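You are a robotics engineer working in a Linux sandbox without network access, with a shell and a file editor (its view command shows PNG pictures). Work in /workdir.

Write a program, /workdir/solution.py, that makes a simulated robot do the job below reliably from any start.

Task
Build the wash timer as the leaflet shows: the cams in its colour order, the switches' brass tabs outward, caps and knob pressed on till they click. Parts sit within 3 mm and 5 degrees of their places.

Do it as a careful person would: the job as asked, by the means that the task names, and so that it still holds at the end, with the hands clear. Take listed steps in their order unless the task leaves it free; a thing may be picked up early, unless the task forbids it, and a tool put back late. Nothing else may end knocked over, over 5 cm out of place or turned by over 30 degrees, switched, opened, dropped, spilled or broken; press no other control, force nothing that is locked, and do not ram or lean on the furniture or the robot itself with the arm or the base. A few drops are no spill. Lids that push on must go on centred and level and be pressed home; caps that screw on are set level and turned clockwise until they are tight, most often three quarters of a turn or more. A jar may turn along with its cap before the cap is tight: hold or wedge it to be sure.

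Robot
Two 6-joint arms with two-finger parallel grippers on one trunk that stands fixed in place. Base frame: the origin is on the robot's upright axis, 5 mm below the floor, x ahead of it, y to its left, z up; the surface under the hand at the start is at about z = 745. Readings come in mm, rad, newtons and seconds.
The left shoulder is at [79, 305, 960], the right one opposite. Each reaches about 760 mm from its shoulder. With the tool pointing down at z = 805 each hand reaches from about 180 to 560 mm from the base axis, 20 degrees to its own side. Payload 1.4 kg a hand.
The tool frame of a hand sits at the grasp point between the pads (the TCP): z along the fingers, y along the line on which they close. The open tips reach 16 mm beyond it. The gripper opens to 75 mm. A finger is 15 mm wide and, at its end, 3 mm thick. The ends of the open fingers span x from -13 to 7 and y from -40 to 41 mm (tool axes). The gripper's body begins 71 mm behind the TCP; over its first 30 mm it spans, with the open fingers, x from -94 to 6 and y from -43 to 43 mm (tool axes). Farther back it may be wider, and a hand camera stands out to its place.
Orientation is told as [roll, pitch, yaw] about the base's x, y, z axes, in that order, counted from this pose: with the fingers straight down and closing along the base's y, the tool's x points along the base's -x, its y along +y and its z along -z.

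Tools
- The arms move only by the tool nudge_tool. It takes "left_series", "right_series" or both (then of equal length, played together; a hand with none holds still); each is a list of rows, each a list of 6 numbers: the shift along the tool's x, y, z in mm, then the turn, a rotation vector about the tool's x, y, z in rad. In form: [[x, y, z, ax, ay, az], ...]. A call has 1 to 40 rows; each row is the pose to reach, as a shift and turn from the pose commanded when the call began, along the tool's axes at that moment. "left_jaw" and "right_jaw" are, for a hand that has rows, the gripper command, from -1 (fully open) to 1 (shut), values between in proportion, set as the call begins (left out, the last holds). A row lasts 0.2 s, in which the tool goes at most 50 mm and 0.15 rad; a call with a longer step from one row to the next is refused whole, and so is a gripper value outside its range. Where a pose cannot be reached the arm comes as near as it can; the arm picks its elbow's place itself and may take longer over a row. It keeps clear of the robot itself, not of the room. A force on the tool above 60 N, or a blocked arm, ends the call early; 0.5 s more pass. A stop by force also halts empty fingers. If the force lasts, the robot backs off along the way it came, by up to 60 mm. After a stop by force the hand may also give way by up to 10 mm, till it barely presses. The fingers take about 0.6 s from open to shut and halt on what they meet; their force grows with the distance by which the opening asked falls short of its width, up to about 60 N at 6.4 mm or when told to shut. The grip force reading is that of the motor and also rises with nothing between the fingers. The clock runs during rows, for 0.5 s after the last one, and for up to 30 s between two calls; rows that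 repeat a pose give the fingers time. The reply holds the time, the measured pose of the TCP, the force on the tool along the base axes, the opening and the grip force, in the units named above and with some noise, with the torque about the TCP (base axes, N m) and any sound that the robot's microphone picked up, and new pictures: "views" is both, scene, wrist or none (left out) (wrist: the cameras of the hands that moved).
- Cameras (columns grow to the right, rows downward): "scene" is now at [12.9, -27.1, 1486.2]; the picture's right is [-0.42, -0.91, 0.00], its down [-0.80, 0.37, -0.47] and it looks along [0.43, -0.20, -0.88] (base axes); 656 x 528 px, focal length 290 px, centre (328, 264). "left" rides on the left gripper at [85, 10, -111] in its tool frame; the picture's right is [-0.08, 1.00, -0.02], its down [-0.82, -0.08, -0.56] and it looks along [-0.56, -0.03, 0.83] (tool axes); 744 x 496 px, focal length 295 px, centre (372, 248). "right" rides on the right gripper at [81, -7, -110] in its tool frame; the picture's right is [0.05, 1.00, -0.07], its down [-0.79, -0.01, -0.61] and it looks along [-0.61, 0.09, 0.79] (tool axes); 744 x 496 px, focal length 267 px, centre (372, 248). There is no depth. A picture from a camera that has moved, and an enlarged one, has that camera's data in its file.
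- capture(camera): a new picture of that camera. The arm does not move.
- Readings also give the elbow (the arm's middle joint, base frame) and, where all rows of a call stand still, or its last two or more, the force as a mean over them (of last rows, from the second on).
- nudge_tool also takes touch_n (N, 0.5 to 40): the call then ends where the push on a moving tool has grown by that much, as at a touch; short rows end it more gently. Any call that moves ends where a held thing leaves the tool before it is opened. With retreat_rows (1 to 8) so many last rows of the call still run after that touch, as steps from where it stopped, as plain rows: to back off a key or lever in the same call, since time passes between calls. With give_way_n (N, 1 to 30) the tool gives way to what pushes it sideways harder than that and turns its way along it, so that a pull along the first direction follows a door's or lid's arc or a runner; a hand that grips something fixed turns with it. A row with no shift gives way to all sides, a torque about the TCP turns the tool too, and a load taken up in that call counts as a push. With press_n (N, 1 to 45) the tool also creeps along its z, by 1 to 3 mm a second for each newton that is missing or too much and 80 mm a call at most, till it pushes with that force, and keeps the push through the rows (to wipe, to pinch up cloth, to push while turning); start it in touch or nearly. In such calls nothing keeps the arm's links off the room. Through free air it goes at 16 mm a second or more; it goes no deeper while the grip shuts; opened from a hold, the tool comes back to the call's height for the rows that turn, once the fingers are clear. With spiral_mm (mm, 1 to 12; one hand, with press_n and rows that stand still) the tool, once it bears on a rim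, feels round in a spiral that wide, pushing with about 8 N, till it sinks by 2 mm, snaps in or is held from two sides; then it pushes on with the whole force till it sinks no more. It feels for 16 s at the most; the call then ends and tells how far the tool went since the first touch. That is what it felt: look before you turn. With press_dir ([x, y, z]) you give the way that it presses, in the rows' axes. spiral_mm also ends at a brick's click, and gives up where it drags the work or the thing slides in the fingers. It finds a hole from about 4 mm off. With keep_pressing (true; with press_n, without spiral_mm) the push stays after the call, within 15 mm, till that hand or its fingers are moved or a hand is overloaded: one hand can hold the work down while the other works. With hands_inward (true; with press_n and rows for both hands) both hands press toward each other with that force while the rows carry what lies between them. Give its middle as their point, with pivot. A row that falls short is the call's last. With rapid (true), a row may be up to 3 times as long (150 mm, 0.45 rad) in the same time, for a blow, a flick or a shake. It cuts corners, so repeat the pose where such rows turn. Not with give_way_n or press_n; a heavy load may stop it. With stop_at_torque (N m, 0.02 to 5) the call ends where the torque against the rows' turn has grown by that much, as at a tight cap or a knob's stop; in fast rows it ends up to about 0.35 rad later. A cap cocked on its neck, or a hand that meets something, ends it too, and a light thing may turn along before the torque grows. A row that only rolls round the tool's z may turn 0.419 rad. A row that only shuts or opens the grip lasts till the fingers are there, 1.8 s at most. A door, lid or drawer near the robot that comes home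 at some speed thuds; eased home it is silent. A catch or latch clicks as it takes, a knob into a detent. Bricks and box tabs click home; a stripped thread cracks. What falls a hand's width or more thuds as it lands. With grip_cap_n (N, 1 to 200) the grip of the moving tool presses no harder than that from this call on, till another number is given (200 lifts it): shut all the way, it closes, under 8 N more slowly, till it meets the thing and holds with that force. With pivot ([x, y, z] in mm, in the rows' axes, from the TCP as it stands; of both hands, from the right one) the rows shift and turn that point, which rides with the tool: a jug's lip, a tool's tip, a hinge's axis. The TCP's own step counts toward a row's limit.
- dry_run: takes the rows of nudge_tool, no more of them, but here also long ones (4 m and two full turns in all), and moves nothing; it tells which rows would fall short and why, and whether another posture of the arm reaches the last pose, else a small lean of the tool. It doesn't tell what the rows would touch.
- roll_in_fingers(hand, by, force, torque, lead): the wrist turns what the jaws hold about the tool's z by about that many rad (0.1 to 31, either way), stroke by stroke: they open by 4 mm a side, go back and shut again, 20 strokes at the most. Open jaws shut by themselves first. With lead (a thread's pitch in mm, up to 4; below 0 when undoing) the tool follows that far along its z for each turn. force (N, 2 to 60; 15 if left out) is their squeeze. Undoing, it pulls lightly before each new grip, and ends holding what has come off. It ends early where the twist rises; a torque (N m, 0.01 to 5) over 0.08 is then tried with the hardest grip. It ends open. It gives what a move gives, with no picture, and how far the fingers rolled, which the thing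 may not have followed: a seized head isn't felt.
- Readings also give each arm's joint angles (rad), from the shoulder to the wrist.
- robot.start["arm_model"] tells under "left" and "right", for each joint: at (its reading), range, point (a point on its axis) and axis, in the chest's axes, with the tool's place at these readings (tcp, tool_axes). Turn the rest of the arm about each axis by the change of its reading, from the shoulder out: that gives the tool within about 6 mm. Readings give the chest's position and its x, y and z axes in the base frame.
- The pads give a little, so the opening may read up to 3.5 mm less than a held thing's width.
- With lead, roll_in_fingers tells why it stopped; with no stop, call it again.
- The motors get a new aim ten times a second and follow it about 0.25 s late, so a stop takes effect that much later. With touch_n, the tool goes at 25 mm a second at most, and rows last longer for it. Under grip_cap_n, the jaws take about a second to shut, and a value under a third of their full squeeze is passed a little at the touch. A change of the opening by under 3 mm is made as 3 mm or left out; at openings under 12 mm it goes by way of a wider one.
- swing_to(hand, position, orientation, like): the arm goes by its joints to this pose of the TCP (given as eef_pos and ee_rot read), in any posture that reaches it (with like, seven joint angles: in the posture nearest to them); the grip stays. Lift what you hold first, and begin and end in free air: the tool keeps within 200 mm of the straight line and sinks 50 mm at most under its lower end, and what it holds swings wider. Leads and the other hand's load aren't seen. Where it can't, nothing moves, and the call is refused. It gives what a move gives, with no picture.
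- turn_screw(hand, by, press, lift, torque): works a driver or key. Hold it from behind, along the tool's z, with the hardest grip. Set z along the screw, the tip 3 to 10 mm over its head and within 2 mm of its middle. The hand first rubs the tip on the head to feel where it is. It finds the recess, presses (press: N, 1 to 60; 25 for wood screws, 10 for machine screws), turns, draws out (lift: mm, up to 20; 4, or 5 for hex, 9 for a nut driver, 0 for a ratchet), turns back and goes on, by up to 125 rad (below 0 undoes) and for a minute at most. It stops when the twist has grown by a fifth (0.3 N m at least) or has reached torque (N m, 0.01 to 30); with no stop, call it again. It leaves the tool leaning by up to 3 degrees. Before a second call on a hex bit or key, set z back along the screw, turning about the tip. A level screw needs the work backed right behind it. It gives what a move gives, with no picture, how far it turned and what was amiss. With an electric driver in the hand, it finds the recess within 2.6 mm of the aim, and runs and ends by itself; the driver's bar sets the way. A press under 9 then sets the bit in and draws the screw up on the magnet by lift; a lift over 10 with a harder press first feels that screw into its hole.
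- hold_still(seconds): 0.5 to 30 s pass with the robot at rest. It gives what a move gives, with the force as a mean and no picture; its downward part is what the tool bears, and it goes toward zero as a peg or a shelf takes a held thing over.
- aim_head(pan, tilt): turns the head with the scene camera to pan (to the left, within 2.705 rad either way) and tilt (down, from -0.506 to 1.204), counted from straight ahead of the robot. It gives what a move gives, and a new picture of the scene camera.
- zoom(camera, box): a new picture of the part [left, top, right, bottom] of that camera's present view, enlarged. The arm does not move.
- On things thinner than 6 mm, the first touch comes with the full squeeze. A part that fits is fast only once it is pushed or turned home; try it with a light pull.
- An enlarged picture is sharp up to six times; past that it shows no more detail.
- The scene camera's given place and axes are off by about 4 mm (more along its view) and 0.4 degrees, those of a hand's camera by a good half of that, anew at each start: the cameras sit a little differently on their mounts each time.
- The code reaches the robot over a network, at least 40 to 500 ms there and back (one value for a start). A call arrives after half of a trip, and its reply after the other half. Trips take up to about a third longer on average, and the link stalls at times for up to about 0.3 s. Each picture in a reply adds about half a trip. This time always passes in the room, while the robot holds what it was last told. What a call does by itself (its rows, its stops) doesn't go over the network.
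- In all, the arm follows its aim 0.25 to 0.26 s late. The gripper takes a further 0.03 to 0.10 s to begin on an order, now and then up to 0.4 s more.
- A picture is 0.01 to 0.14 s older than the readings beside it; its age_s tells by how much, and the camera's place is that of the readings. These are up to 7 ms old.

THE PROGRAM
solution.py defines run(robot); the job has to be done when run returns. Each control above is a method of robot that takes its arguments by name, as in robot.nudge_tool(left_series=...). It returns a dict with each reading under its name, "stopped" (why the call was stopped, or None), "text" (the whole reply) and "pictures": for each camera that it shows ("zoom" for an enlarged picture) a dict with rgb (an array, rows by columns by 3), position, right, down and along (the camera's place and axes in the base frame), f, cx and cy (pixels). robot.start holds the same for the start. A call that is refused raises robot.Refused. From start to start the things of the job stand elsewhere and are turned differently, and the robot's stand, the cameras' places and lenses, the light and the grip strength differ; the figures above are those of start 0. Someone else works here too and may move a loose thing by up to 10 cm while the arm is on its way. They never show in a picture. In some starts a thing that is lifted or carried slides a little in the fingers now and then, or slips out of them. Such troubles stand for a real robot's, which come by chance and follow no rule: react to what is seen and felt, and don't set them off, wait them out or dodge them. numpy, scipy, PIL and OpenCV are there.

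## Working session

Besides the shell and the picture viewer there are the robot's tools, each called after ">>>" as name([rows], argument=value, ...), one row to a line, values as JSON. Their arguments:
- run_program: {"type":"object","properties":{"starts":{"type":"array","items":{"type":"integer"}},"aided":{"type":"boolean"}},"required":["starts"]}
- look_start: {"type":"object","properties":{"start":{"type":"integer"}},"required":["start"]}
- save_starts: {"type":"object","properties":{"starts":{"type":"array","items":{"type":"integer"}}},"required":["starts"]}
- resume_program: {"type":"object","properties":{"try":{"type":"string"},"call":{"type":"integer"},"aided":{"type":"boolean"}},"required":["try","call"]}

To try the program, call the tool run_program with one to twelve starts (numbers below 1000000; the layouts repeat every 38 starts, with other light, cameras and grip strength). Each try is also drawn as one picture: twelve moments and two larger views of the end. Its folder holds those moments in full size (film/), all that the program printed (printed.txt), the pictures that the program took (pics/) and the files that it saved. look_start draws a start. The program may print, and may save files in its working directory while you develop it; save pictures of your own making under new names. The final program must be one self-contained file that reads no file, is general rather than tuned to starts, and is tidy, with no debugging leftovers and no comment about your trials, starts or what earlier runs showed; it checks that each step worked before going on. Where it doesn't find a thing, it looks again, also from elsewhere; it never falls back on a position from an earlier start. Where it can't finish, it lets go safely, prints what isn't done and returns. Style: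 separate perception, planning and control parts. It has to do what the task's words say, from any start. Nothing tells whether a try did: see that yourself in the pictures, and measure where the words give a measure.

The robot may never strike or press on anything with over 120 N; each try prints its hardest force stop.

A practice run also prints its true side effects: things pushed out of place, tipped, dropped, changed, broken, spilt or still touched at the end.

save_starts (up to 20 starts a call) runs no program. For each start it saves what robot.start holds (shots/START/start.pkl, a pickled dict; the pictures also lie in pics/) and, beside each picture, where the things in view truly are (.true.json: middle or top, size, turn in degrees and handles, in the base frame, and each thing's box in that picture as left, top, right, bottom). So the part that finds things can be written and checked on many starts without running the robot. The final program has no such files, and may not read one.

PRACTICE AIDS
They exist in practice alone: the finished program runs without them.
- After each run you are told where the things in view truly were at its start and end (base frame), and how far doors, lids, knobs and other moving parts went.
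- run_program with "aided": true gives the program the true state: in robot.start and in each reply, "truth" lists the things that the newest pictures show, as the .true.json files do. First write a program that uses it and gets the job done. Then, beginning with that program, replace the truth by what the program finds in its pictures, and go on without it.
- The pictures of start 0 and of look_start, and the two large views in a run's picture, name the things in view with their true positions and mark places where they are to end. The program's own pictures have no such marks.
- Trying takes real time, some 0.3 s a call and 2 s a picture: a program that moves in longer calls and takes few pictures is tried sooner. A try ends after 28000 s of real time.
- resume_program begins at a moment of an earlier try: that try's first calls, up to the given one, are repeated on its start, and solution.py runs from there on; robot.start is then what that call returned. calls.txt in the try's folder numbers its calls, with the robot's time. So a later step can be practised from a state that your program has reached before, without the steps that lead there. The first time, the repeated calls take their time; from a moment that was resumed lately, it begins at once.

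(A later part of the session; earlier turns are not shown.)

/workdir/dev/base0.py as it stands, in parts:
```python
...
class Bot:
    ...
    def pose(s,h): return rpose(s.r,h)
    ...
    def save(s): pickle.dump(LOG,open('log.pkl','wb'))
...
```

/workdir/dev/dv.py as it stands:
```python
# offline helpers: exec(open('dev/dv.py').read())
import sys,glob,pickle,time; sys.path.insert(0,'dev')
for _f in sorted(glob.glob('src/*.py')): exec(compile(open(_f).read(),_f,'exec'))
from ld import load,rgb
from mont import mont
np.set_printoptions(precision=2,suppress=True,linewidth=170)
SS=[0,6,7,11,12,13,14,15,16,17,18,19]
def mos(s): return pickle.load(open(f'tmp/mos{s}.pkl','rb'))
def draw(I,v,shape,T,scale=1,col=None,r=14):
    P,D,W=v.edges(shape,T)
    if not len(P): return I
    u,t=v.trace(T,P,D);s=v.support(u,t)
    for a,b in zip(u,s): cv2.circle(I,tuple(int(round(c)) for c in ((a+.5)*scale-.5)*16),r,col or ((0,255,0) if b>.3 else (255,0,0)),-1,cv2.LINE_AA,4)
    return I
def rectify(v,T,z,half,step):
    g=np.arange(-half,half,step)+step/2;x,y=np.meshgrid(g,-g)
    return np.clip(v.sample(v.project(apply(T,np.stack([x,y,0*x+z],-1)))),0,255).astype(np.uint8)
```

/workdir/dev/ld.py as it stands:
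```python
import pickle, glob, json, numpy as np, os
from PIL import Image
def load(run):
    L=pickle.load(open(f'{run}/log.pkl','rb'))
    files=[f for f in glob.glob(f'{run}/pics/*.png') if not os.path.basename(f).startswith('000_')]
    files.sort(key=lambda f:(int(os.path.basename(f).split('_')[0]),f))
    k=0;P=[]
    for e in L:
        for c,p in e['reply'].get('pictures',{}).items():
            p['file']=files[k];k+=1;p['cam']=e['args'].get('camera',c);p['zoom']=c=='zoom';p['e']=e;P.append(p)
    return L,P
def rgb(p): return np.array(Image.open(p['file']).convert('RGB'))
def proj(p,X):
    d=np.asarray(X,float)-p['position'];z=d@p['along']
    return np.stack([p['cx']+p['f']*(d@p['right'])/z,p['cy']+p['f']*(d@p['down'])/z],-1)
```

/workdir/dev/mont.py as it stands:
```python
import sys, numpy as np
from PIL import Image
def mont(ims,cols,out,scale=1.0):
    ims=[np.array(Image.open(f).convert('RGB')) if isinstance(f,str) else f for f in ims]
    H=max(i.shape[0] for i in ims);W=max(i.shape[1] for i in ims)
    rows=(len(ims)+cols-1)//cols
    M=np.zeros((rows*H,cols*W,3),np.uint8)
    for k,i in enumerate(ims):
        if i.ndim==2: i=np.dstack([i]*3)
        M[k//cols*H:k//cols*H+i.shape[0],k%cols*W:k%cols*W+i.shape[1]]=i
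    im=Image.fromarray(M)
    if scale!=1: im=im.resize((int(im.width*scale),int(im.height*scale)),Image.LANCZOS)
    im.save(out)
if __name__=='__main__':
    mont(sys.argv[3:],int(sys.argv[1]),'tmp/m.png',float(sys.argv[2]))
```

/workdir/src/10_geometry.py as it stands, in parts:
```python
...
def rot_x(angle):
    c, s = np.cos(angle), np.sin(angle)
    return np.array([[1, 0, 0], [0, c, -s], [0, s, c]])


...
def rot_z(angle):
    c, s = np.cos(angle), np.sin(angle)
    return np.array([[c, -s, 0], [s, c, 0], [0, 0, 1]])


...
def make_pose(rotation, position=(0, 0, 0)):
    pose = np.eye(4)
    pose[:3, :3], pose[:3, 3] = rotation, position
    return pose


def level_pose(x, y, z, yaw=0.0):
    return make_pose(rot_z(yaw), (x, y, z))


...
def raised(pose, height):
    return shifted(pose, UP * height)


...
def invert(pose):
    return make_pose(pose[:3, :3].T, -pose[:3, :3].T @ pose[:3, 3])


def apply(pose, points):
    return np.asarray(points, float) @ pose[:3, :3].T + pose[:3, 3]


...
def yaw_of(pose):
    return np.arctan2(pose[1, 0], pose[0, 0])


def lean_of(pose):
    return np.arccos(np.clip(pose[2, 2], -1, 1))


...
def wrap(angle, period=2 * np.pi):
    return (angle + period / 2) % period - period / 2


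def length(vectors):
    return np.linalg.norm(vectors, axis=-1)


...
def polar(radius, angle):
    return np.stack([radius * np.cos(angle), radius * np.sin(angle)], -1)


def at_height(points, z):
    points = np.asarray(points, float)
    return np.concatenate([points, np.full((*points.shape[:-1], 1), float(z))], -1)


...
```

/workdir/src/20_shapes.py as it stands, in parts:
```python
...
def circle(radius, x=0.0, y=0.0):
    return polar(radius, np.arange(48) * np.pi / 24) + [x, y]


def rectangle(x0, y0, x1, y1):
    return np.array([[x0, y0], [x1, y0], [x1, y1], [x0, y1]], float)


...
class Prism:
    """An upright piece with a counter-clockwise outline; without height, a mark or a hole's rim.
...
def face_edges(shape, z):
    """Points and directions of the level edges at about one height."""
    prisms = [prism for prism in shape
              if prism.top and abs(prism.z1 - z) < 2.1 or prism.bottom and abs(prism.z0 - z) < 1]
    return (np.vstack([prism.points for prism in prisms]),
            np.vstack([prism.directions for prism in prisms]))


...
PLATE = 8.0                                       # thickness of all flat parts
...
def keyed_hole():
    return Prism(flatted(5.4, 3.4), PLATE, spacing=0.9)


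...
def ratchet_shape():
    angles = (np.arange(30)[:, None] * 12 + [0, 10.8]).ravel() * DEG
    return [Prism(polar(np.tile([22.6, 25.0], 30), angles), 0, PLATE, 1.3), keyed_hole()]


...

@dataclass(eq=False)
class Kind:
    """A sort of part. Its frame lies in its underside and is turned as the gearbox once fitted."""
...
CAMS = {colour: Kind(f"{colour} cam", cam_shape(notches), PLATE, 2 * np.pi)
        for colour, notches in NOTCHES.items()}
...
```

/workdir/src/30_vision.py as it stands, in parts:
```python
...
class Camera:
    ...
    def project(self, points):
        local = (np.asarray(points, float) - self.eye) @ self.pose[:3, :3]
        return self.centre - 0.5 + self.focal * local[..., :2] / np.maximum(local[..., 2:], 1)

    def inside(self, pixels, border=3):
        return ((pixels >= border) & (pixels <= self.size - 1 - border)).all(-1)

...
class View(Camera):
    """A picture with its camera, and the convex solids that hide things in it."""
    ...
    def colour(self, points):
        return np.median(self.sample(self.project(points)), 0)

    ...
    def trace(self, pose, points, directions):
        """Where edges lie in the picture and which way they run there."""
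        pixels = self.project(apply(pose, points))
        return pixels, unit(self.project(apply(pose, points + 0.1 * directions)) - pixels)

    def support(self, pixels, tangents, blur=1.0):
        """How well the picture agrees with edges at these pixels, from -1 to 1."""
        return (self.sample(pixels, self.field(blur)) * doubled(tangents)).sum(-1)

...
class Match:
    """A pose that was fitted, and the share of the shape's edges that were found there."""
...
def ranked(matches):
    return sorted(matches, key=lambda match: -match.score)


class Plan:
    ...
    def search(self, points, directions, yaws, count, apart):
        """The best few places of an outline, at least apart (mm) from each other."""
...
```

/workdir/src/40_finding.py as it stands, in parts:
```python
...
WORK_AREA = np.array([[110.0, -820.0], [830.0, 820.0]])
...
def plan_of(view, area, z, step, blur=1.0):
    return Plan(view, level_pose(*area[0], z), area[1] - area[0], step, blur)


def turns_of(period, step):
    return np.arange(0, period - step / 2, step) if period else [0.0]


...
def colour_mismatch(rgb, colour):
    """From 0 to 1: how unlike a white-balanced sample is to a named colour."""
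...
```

View /workdir/tmp/m.png

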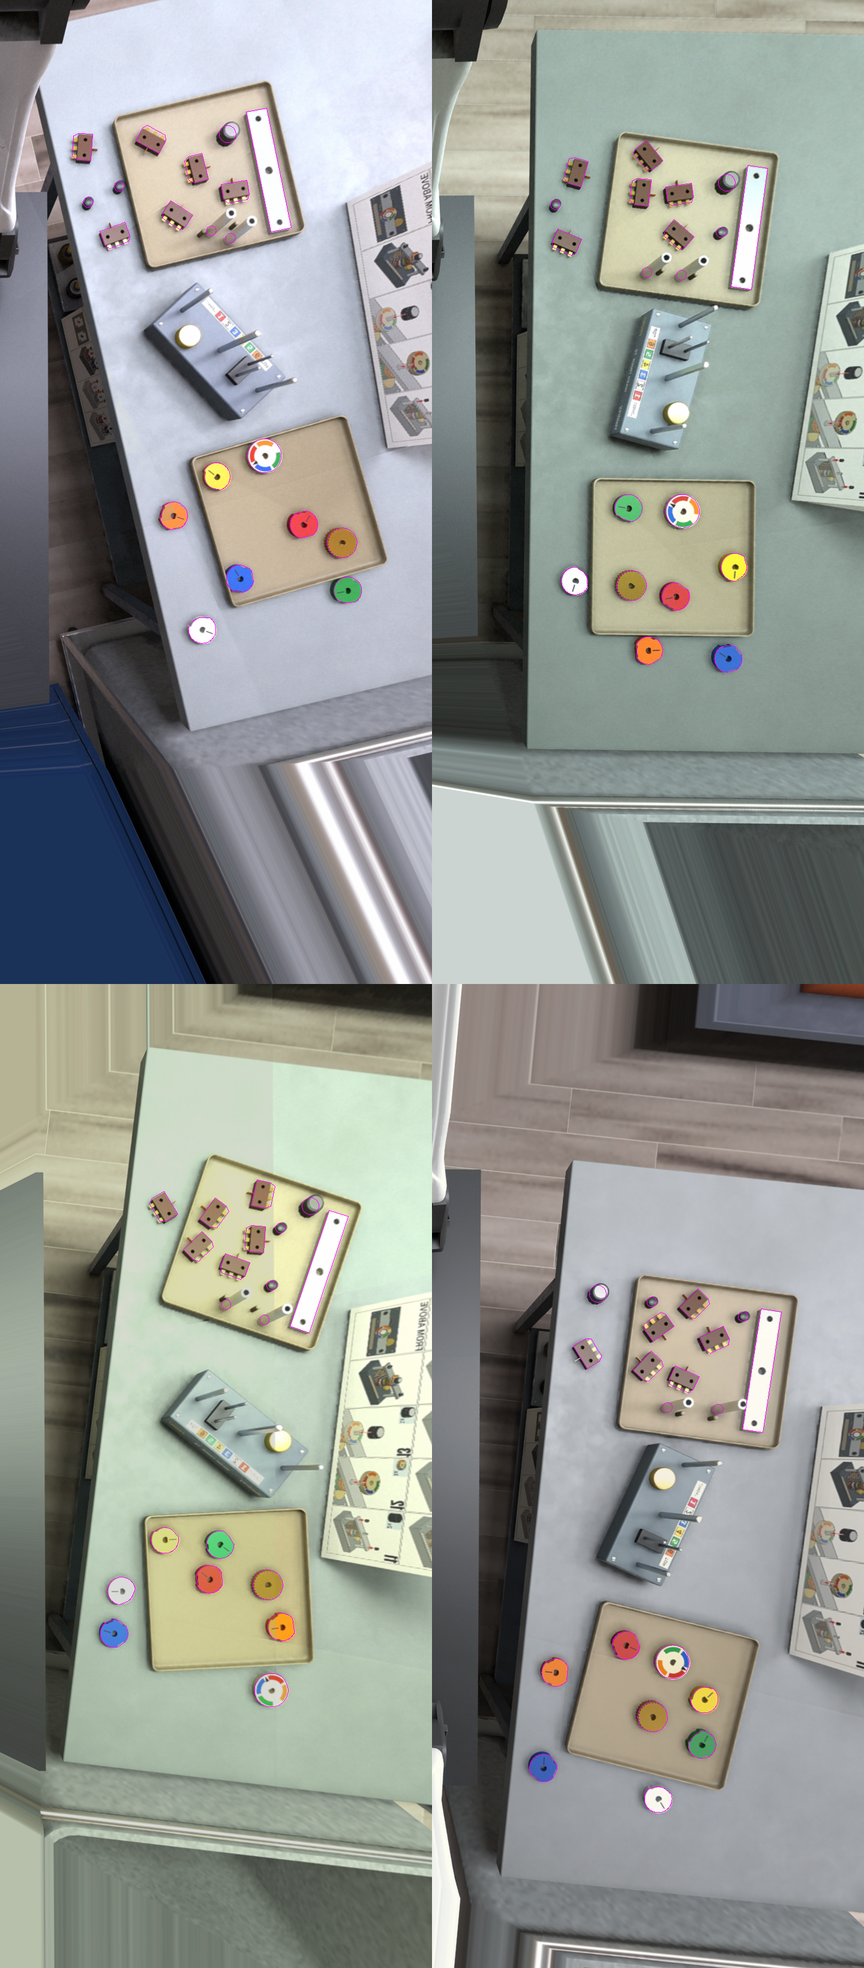

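```bash
cd /workdir && cat > dev/t3.py <<'EOF'
exec(open('dev/dv.py').read())
R=pickle.load(open('tmp/found.pkl','rb'));acc=[[],[]]
for s in SS:
    v=View(mos(s));G,parts=R[s];z=G[2,3];pl=plan_of(v,WORK_AREA,z+14,2.,1.5);br=[p for n,p in parts if n=='bridge'][0];o=[]
    for k,(a,b) in enumerate(((131,142.5),(135,129))):
        sh=[Prism(rectangle(-a,-b,a,b),14,spacing=5)]
        ms=pl.search(*face_edges(sh,14),turns_of(np.pi,1.5*DEG),3,150);m=min(ms[:2],key=lambda m:m.pose[1,3]*(1-2*k))
        T=fit(v,sh,raised(m.pose,-14),[5,5,.1,.001,.001,.1],(6,5,4)).pose
        if T[0,0]<0: T=T@level_pose(0,0,0,np.pi)
        I=rectify(v,T,14,160,.5);acc[k].append(I);o+=[np.round([m.score for m in ms],2),round(yaw_of(T)/DEG)]
        if k==0: o.append(apply(invert(T),br[:3,3]))
    print(s,*o)
v=View(mos(11));z=R[11][0][2,3]
U=(np.array([[352,987],[597,985],[612,772],[322,779]])-[0,687.5])/.55+[100,150]
def board(x): return make_pose(rot_z(x[2])@rot_x(x[3]),[x[0],x[1],z])
x=least_squares(lambda x:(v.project(apply(board(x),at_height(rectangle(-x[4],0,x[4],x[5]),0)))-U).ravel(),[750,50,-1.5,1.2,200,290]).x;print(x,x[3]/DEG)
I=rectify(v,board(x)@level_pose(0,150,0),0,220,.5)[120:760]
mont([np.mean(a,0).astype(np.uint8) for a in acc]+[I],3,'tmp/m.png')
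from PIL import Image
A=np.array(Image.open('tmp/m.png'));Image.fromarray(np.hstack([A[:,:640],A[:,880:1520],A[:,1760:]])).save('tmp/m.png')
EOF
python3 dev/t3.py
```

```text
0 [0.74 0.73 0.38] 77 [  11.04 -110.55    1.64] [0.83 0.79 0.39] -16
6 [0.67 0.66 0.44] -82 [  8.51 114.56   1.09] [0.81 0.77 0.41] 1
7 [0.71 0.69 0.4 ] -71 [  9.48 113.65   1.97] [0.84 0.82 0.4 ] -3
11 [0.76 0.73 0.44] -82 [  1.59 103.27   1.22] [0.85 0.81 0.38] 13
12 [0.7  0.69 0.51] 77 [  -7.73 -103.5     1.91] [0.81 0.81 0.43] -15
13 [0.73 0.64 0.38] 82 [   3.8  -103.87    1.88] [0.84 0.82 0.39] 0
14 [0.78 0.68 0.37] -79 [-13.12 104.63   1.58] [0.84 0.79 0.38] 11
15 [0.72 0.71 0.49] 81 [  -2.7  -115.26    0.73] [0.83 0.79 0.46] -6
16 [0.71 0.69 0.38] 89 [ -24.8  -113.54    1.7 ] [0.82 0.81 0.37] -3
17 [0.8  0.76 0.5 ] 66 [  -4.5  -115.03    1.14] [0.85 0.85 0.41] -9
18 [0.79 0.7  0.41] -87 [  7.6  113.96   1.73] [0.84 0.83 0.41] 10
19 [0.78 0.77 0.44] 84 [   5.68 -116.88    0.85] [0.85 0.84 0.44] -7
[733.27  90.82  -1.45   1.04 208.51 304.85] 59.77301501681986
```

View /workdir/tmp/m.png

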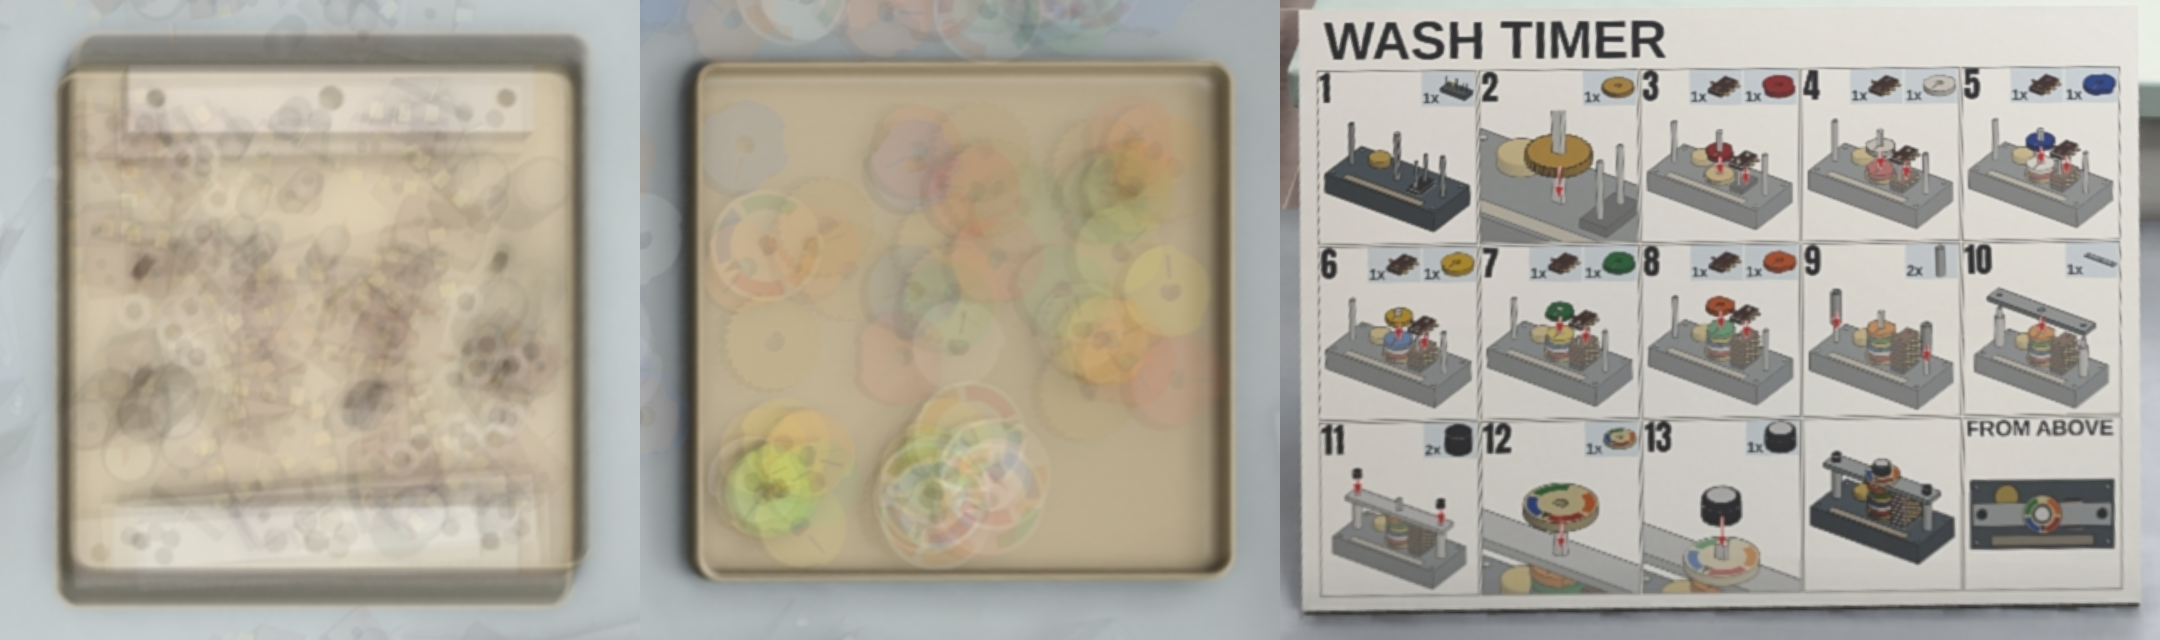

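```bash
cd /workdir && python3 - <<'EOF'
s=open('src/20_shapes.py').read()
s=s.replace('''@dataclass(eq=False)
class Kind:''','''def leaflet_panel(step):
    """Left, bottom, right and top of a step's panel, from the middle of the leaflet's foot."""
    row, column = divmod(step - 1, 5)
    return -202 + 80.8 * column, 182.7 - 87.3 * row, -121.2 + 80.8 * column, 270 - 87.3 * row


LEAFLET_LEAN = 60 * DEG
LEAFLET = [Prism(rectangle(-210, 0, 210, 297), 0, spacing=14)] + [
    Prism(rectangle(*leaflet_panel(step)), 0, spacing=14) for step in range(1, 16, 2)]
TRAY_FLOOR, TRAY_RIM = 4.0, 15.0


@dataclass(eq=False)
class Kind:''')
s=s.replace('''    return [Prism(polar(np.tile([22.6, 25.0], 30), angles), 0, PLATE, 1.3), keyed_hole()]''','''    teeth = Prism(polar(np.tile([22.6, 25.0], 30), angles), 0, PLATE, 1.3)
    backs = (teeth.points * teeth.directions).sum(1) > 0          # the steep faces are too short
    teeth.points, teeth.directions = teeth.points[backs], teeth.directions[backs]
    return [teeth, keyed_hole()]''')
open('src/20_shapes.py','w').write(s)
EOF
cat >> src/40_finding.py <<'EOF'


def find_trays(view, table):
    """The outer outlines of the trays' rims."""
    plan = plan_of(view, WORK_AREA, table + TRAY_RIM, 2.0, 2.5)
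    square = Prism(rectangle(-132, -132, 132, 132), 0, spacing=6)
    spots = plan.search(square.points, square.directions, turns_of(np.pi / 2, DEG), 2, 200)
    out, along = np.meshgrid(np.arange(118, 150, 0.5), np.arange(-105, 106, 3.0), indexing="ij")
    lines = at_height(np.stack([out, along], -1), 0)
    trays = []
    for spot in (spot for spot in spots if spot.score > 0.35):
        sides = []
        for quarter in range(4):
            pose = spot.pose @ level_pose(0, 0, 0, quarter * np.pi / 2)
            profile = view.support(*view.trace(pose, lines, np.array([0, 1, 0]))).mean(1)
            sides.append(out[profile > 0.75 * profile.max(), 0].max() - 1.5)
        corners = rectangle(-sides[2], -sides[3], sides[0], sides[1])
        trays.append(apply(spot.pose, at_height(corners, 0))[:, :2])
    return trays


def find_leaflet(view, table):
    """The pose of the leaflet, which leans on the table and faces the robot."""
    points, directions = (at_height(values[::4], 0) for values in face_edges(LEAFLET, 0))
    feet = np.stack(np.meshgrid(np.arange(420, 1000, 7), np.arange(-700, 700, 6)), -1)
    feet = at_height(feet.reshape(-1, 2), table + 4)
    guesses = []
    for facing in np.arange(-60, 61, 3) * DEG:
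        rotation = rot_z(facing - np.pi / 2) @ rot_x(LEAFLET_LEAN)
        spots = feet[np.abs(np.arctan2(feet[:, 1], feet[:, 0]) - facing) < 30 * DEG]
        pixels = view.project(spots[:, None] + points @ rotation.T)
        _, tangents = view.trace(make_pose(rotation, spots.mean(0)), points, directions)
        scores = (view.support(pixels, tangents, 3.0) * view.inside(pixels)).mean(1)
        guesses.append(Match(make_pose(rotation, spots[scores.argmax()]), scores.max()))
    return ranked(fit(view, LEAFLET, guess.pose, [20, 20, 10, 0.05, 0.05, 0.1], (10, 8, 5, 3, 2))
                  for guess in ranked(guesses)[:4])[0]


def name_colours(samples):
    """Gives each of six white-balanced samples one of the cams' colours."""
    costs = np.array([[colour_mismatch(rgb, colour) ** 2 for colour in CAMS] for rgb in samples])
    rows, columns = linear_sum_assignment(costs)
    return [list(CAMS)[k] for k in columns] if costs[rows, columns].max() < 0.5 else None


def read_leaflet(view, leaflet):
    """The cams' colours from the bottom up, as steps 3 to 8 call for them."""
    samples = []
    for step in range(3, 9):
        left, bottom, right, top = leaflet_panel(step)
        icon = circle(4, right - 11, top - 8.7) * [1, 0.6] + [0, 0.4 * (top - 8.7)]
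        cam, paper = (view.colour(apply(leaflet, at_height(outline, 0)))
                      for outline in (icon, circle(3, left + 10, bottom + 8)))
        samples.append(cam / paper)
    return name_colours(samples)
EOF
cat > dev/t3.py <<'EOF'
exec(open('dev/dv.py').read())
R=pickle.load(open('tmp/found.pkl','rb'));acc=[];ims=[]
for s in SS:
    v=View(mos(s));G,parts=R[s];z=G[2,3];br=[p for n,p in parts if n=='bridge'][0];t=time.time()
    tr=sorted(find_trays(v,z),key=lambda t:t[:,1].mean());o=tr[0];c=o.mean(0);e=o[1]-o[0];T=level_pose(*c,z,wrap(np.arctan2(e[1],e[0]),np.pi/2))
    acc.append(rectify(v,T,15,160,.4));lf=find_leaflet(v,z)
    print(s,[np.sort(length(t[1:3]-t[:2])).round() for t in tr],apply(invert(T),[br[:3,3]]+[p[:3,3] for n,p in parts if n=='pillar'])[:,:2].round().ravel(),'leaf %.2f'%lf.score,(lf.pose[:3,3]-G[:3,3]).round(),round(lean_of(lf.pose)/DEG),''.join(c[0] for c in read_leaflet(v,lf.pose) or ''),round(time.time()-t))
mont([np.median(acc,0).astype(np.uint8),acc[2]],2,'tmp/m.png')
EOF
python3 dev/t3.py
```

```text
0 [array([265., 277.]), array([259., 278.])] [106.  10. -10.  87.  19. 106.] leaf 0.83 [266. -53.   5.] 60 rwbygo 3
6 [array([266., 276.]), array([260., 276.])] [109.  -8.   8.  86. -49.  90.] leaf 0.86 [261. -11.   7.] 60 rwbygo 3
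7 [array([269., 276.]), array([259., 276.])] [108.  -7.  46.  97. -22.  93.] leaf 0.82 [184.  -4.   3.] 60 rwbygo 3
11 [array([263., 279.]), array([260., 279.])] [100.  -2. -48.  81.  36.  71.] leaf 0.85 [264.  28.   4.] 60 rwbygo 3
12 [array([258., 277.]), array([261., 275.])] [100.  -7.  13.  87. -17. 103.] leaf 0.78 [210. -97.   2.] 60 rwbygo 3
13 [array([264., 278.]), array([258., 268.])] [103.   2.  34.  59. -10. 111.] leaf 0.80 [309.  45.   6.] 61 rwbygo 3
14 [array([266., 280.]), array([259., 278.])] [102.  12. -32. 111.  21.  71.] leaf 0.85 [306.  65.   5.] 60 rwbygo 3
15 [array([262., 279.]), array([260., 278.])] [112.  -4. -26.  89.   9.  99.] leaf 0.80 [239. -75.   4.] 59 rwbygo 3
16 [array([266., 277.]), array([258., 276.])] [109. -26. -45.  92.  21.  71.] leaf 0.83 [218. -51.   4.] 61 rwbygo 3
17 [array([264., 281.]), array([262., 279.])] [112.  -5.  12.  79. -17. 104.] leaf 0.79 [192. -98.   2.] 59 rwbygo 3
18 [array([268., 280.]), array([260., 277.])] [111.  -6. -41.  96.  43.  82.] leaf 0.85 [271. 106.   1.] 59 rwbygo 3
19 [array([267., 277.]), array([262., 279.])] [112.   4.  25.  98. -10. 102.] leaf 0.86 [259.  -9.   4.] 60 rwbygo 3
```

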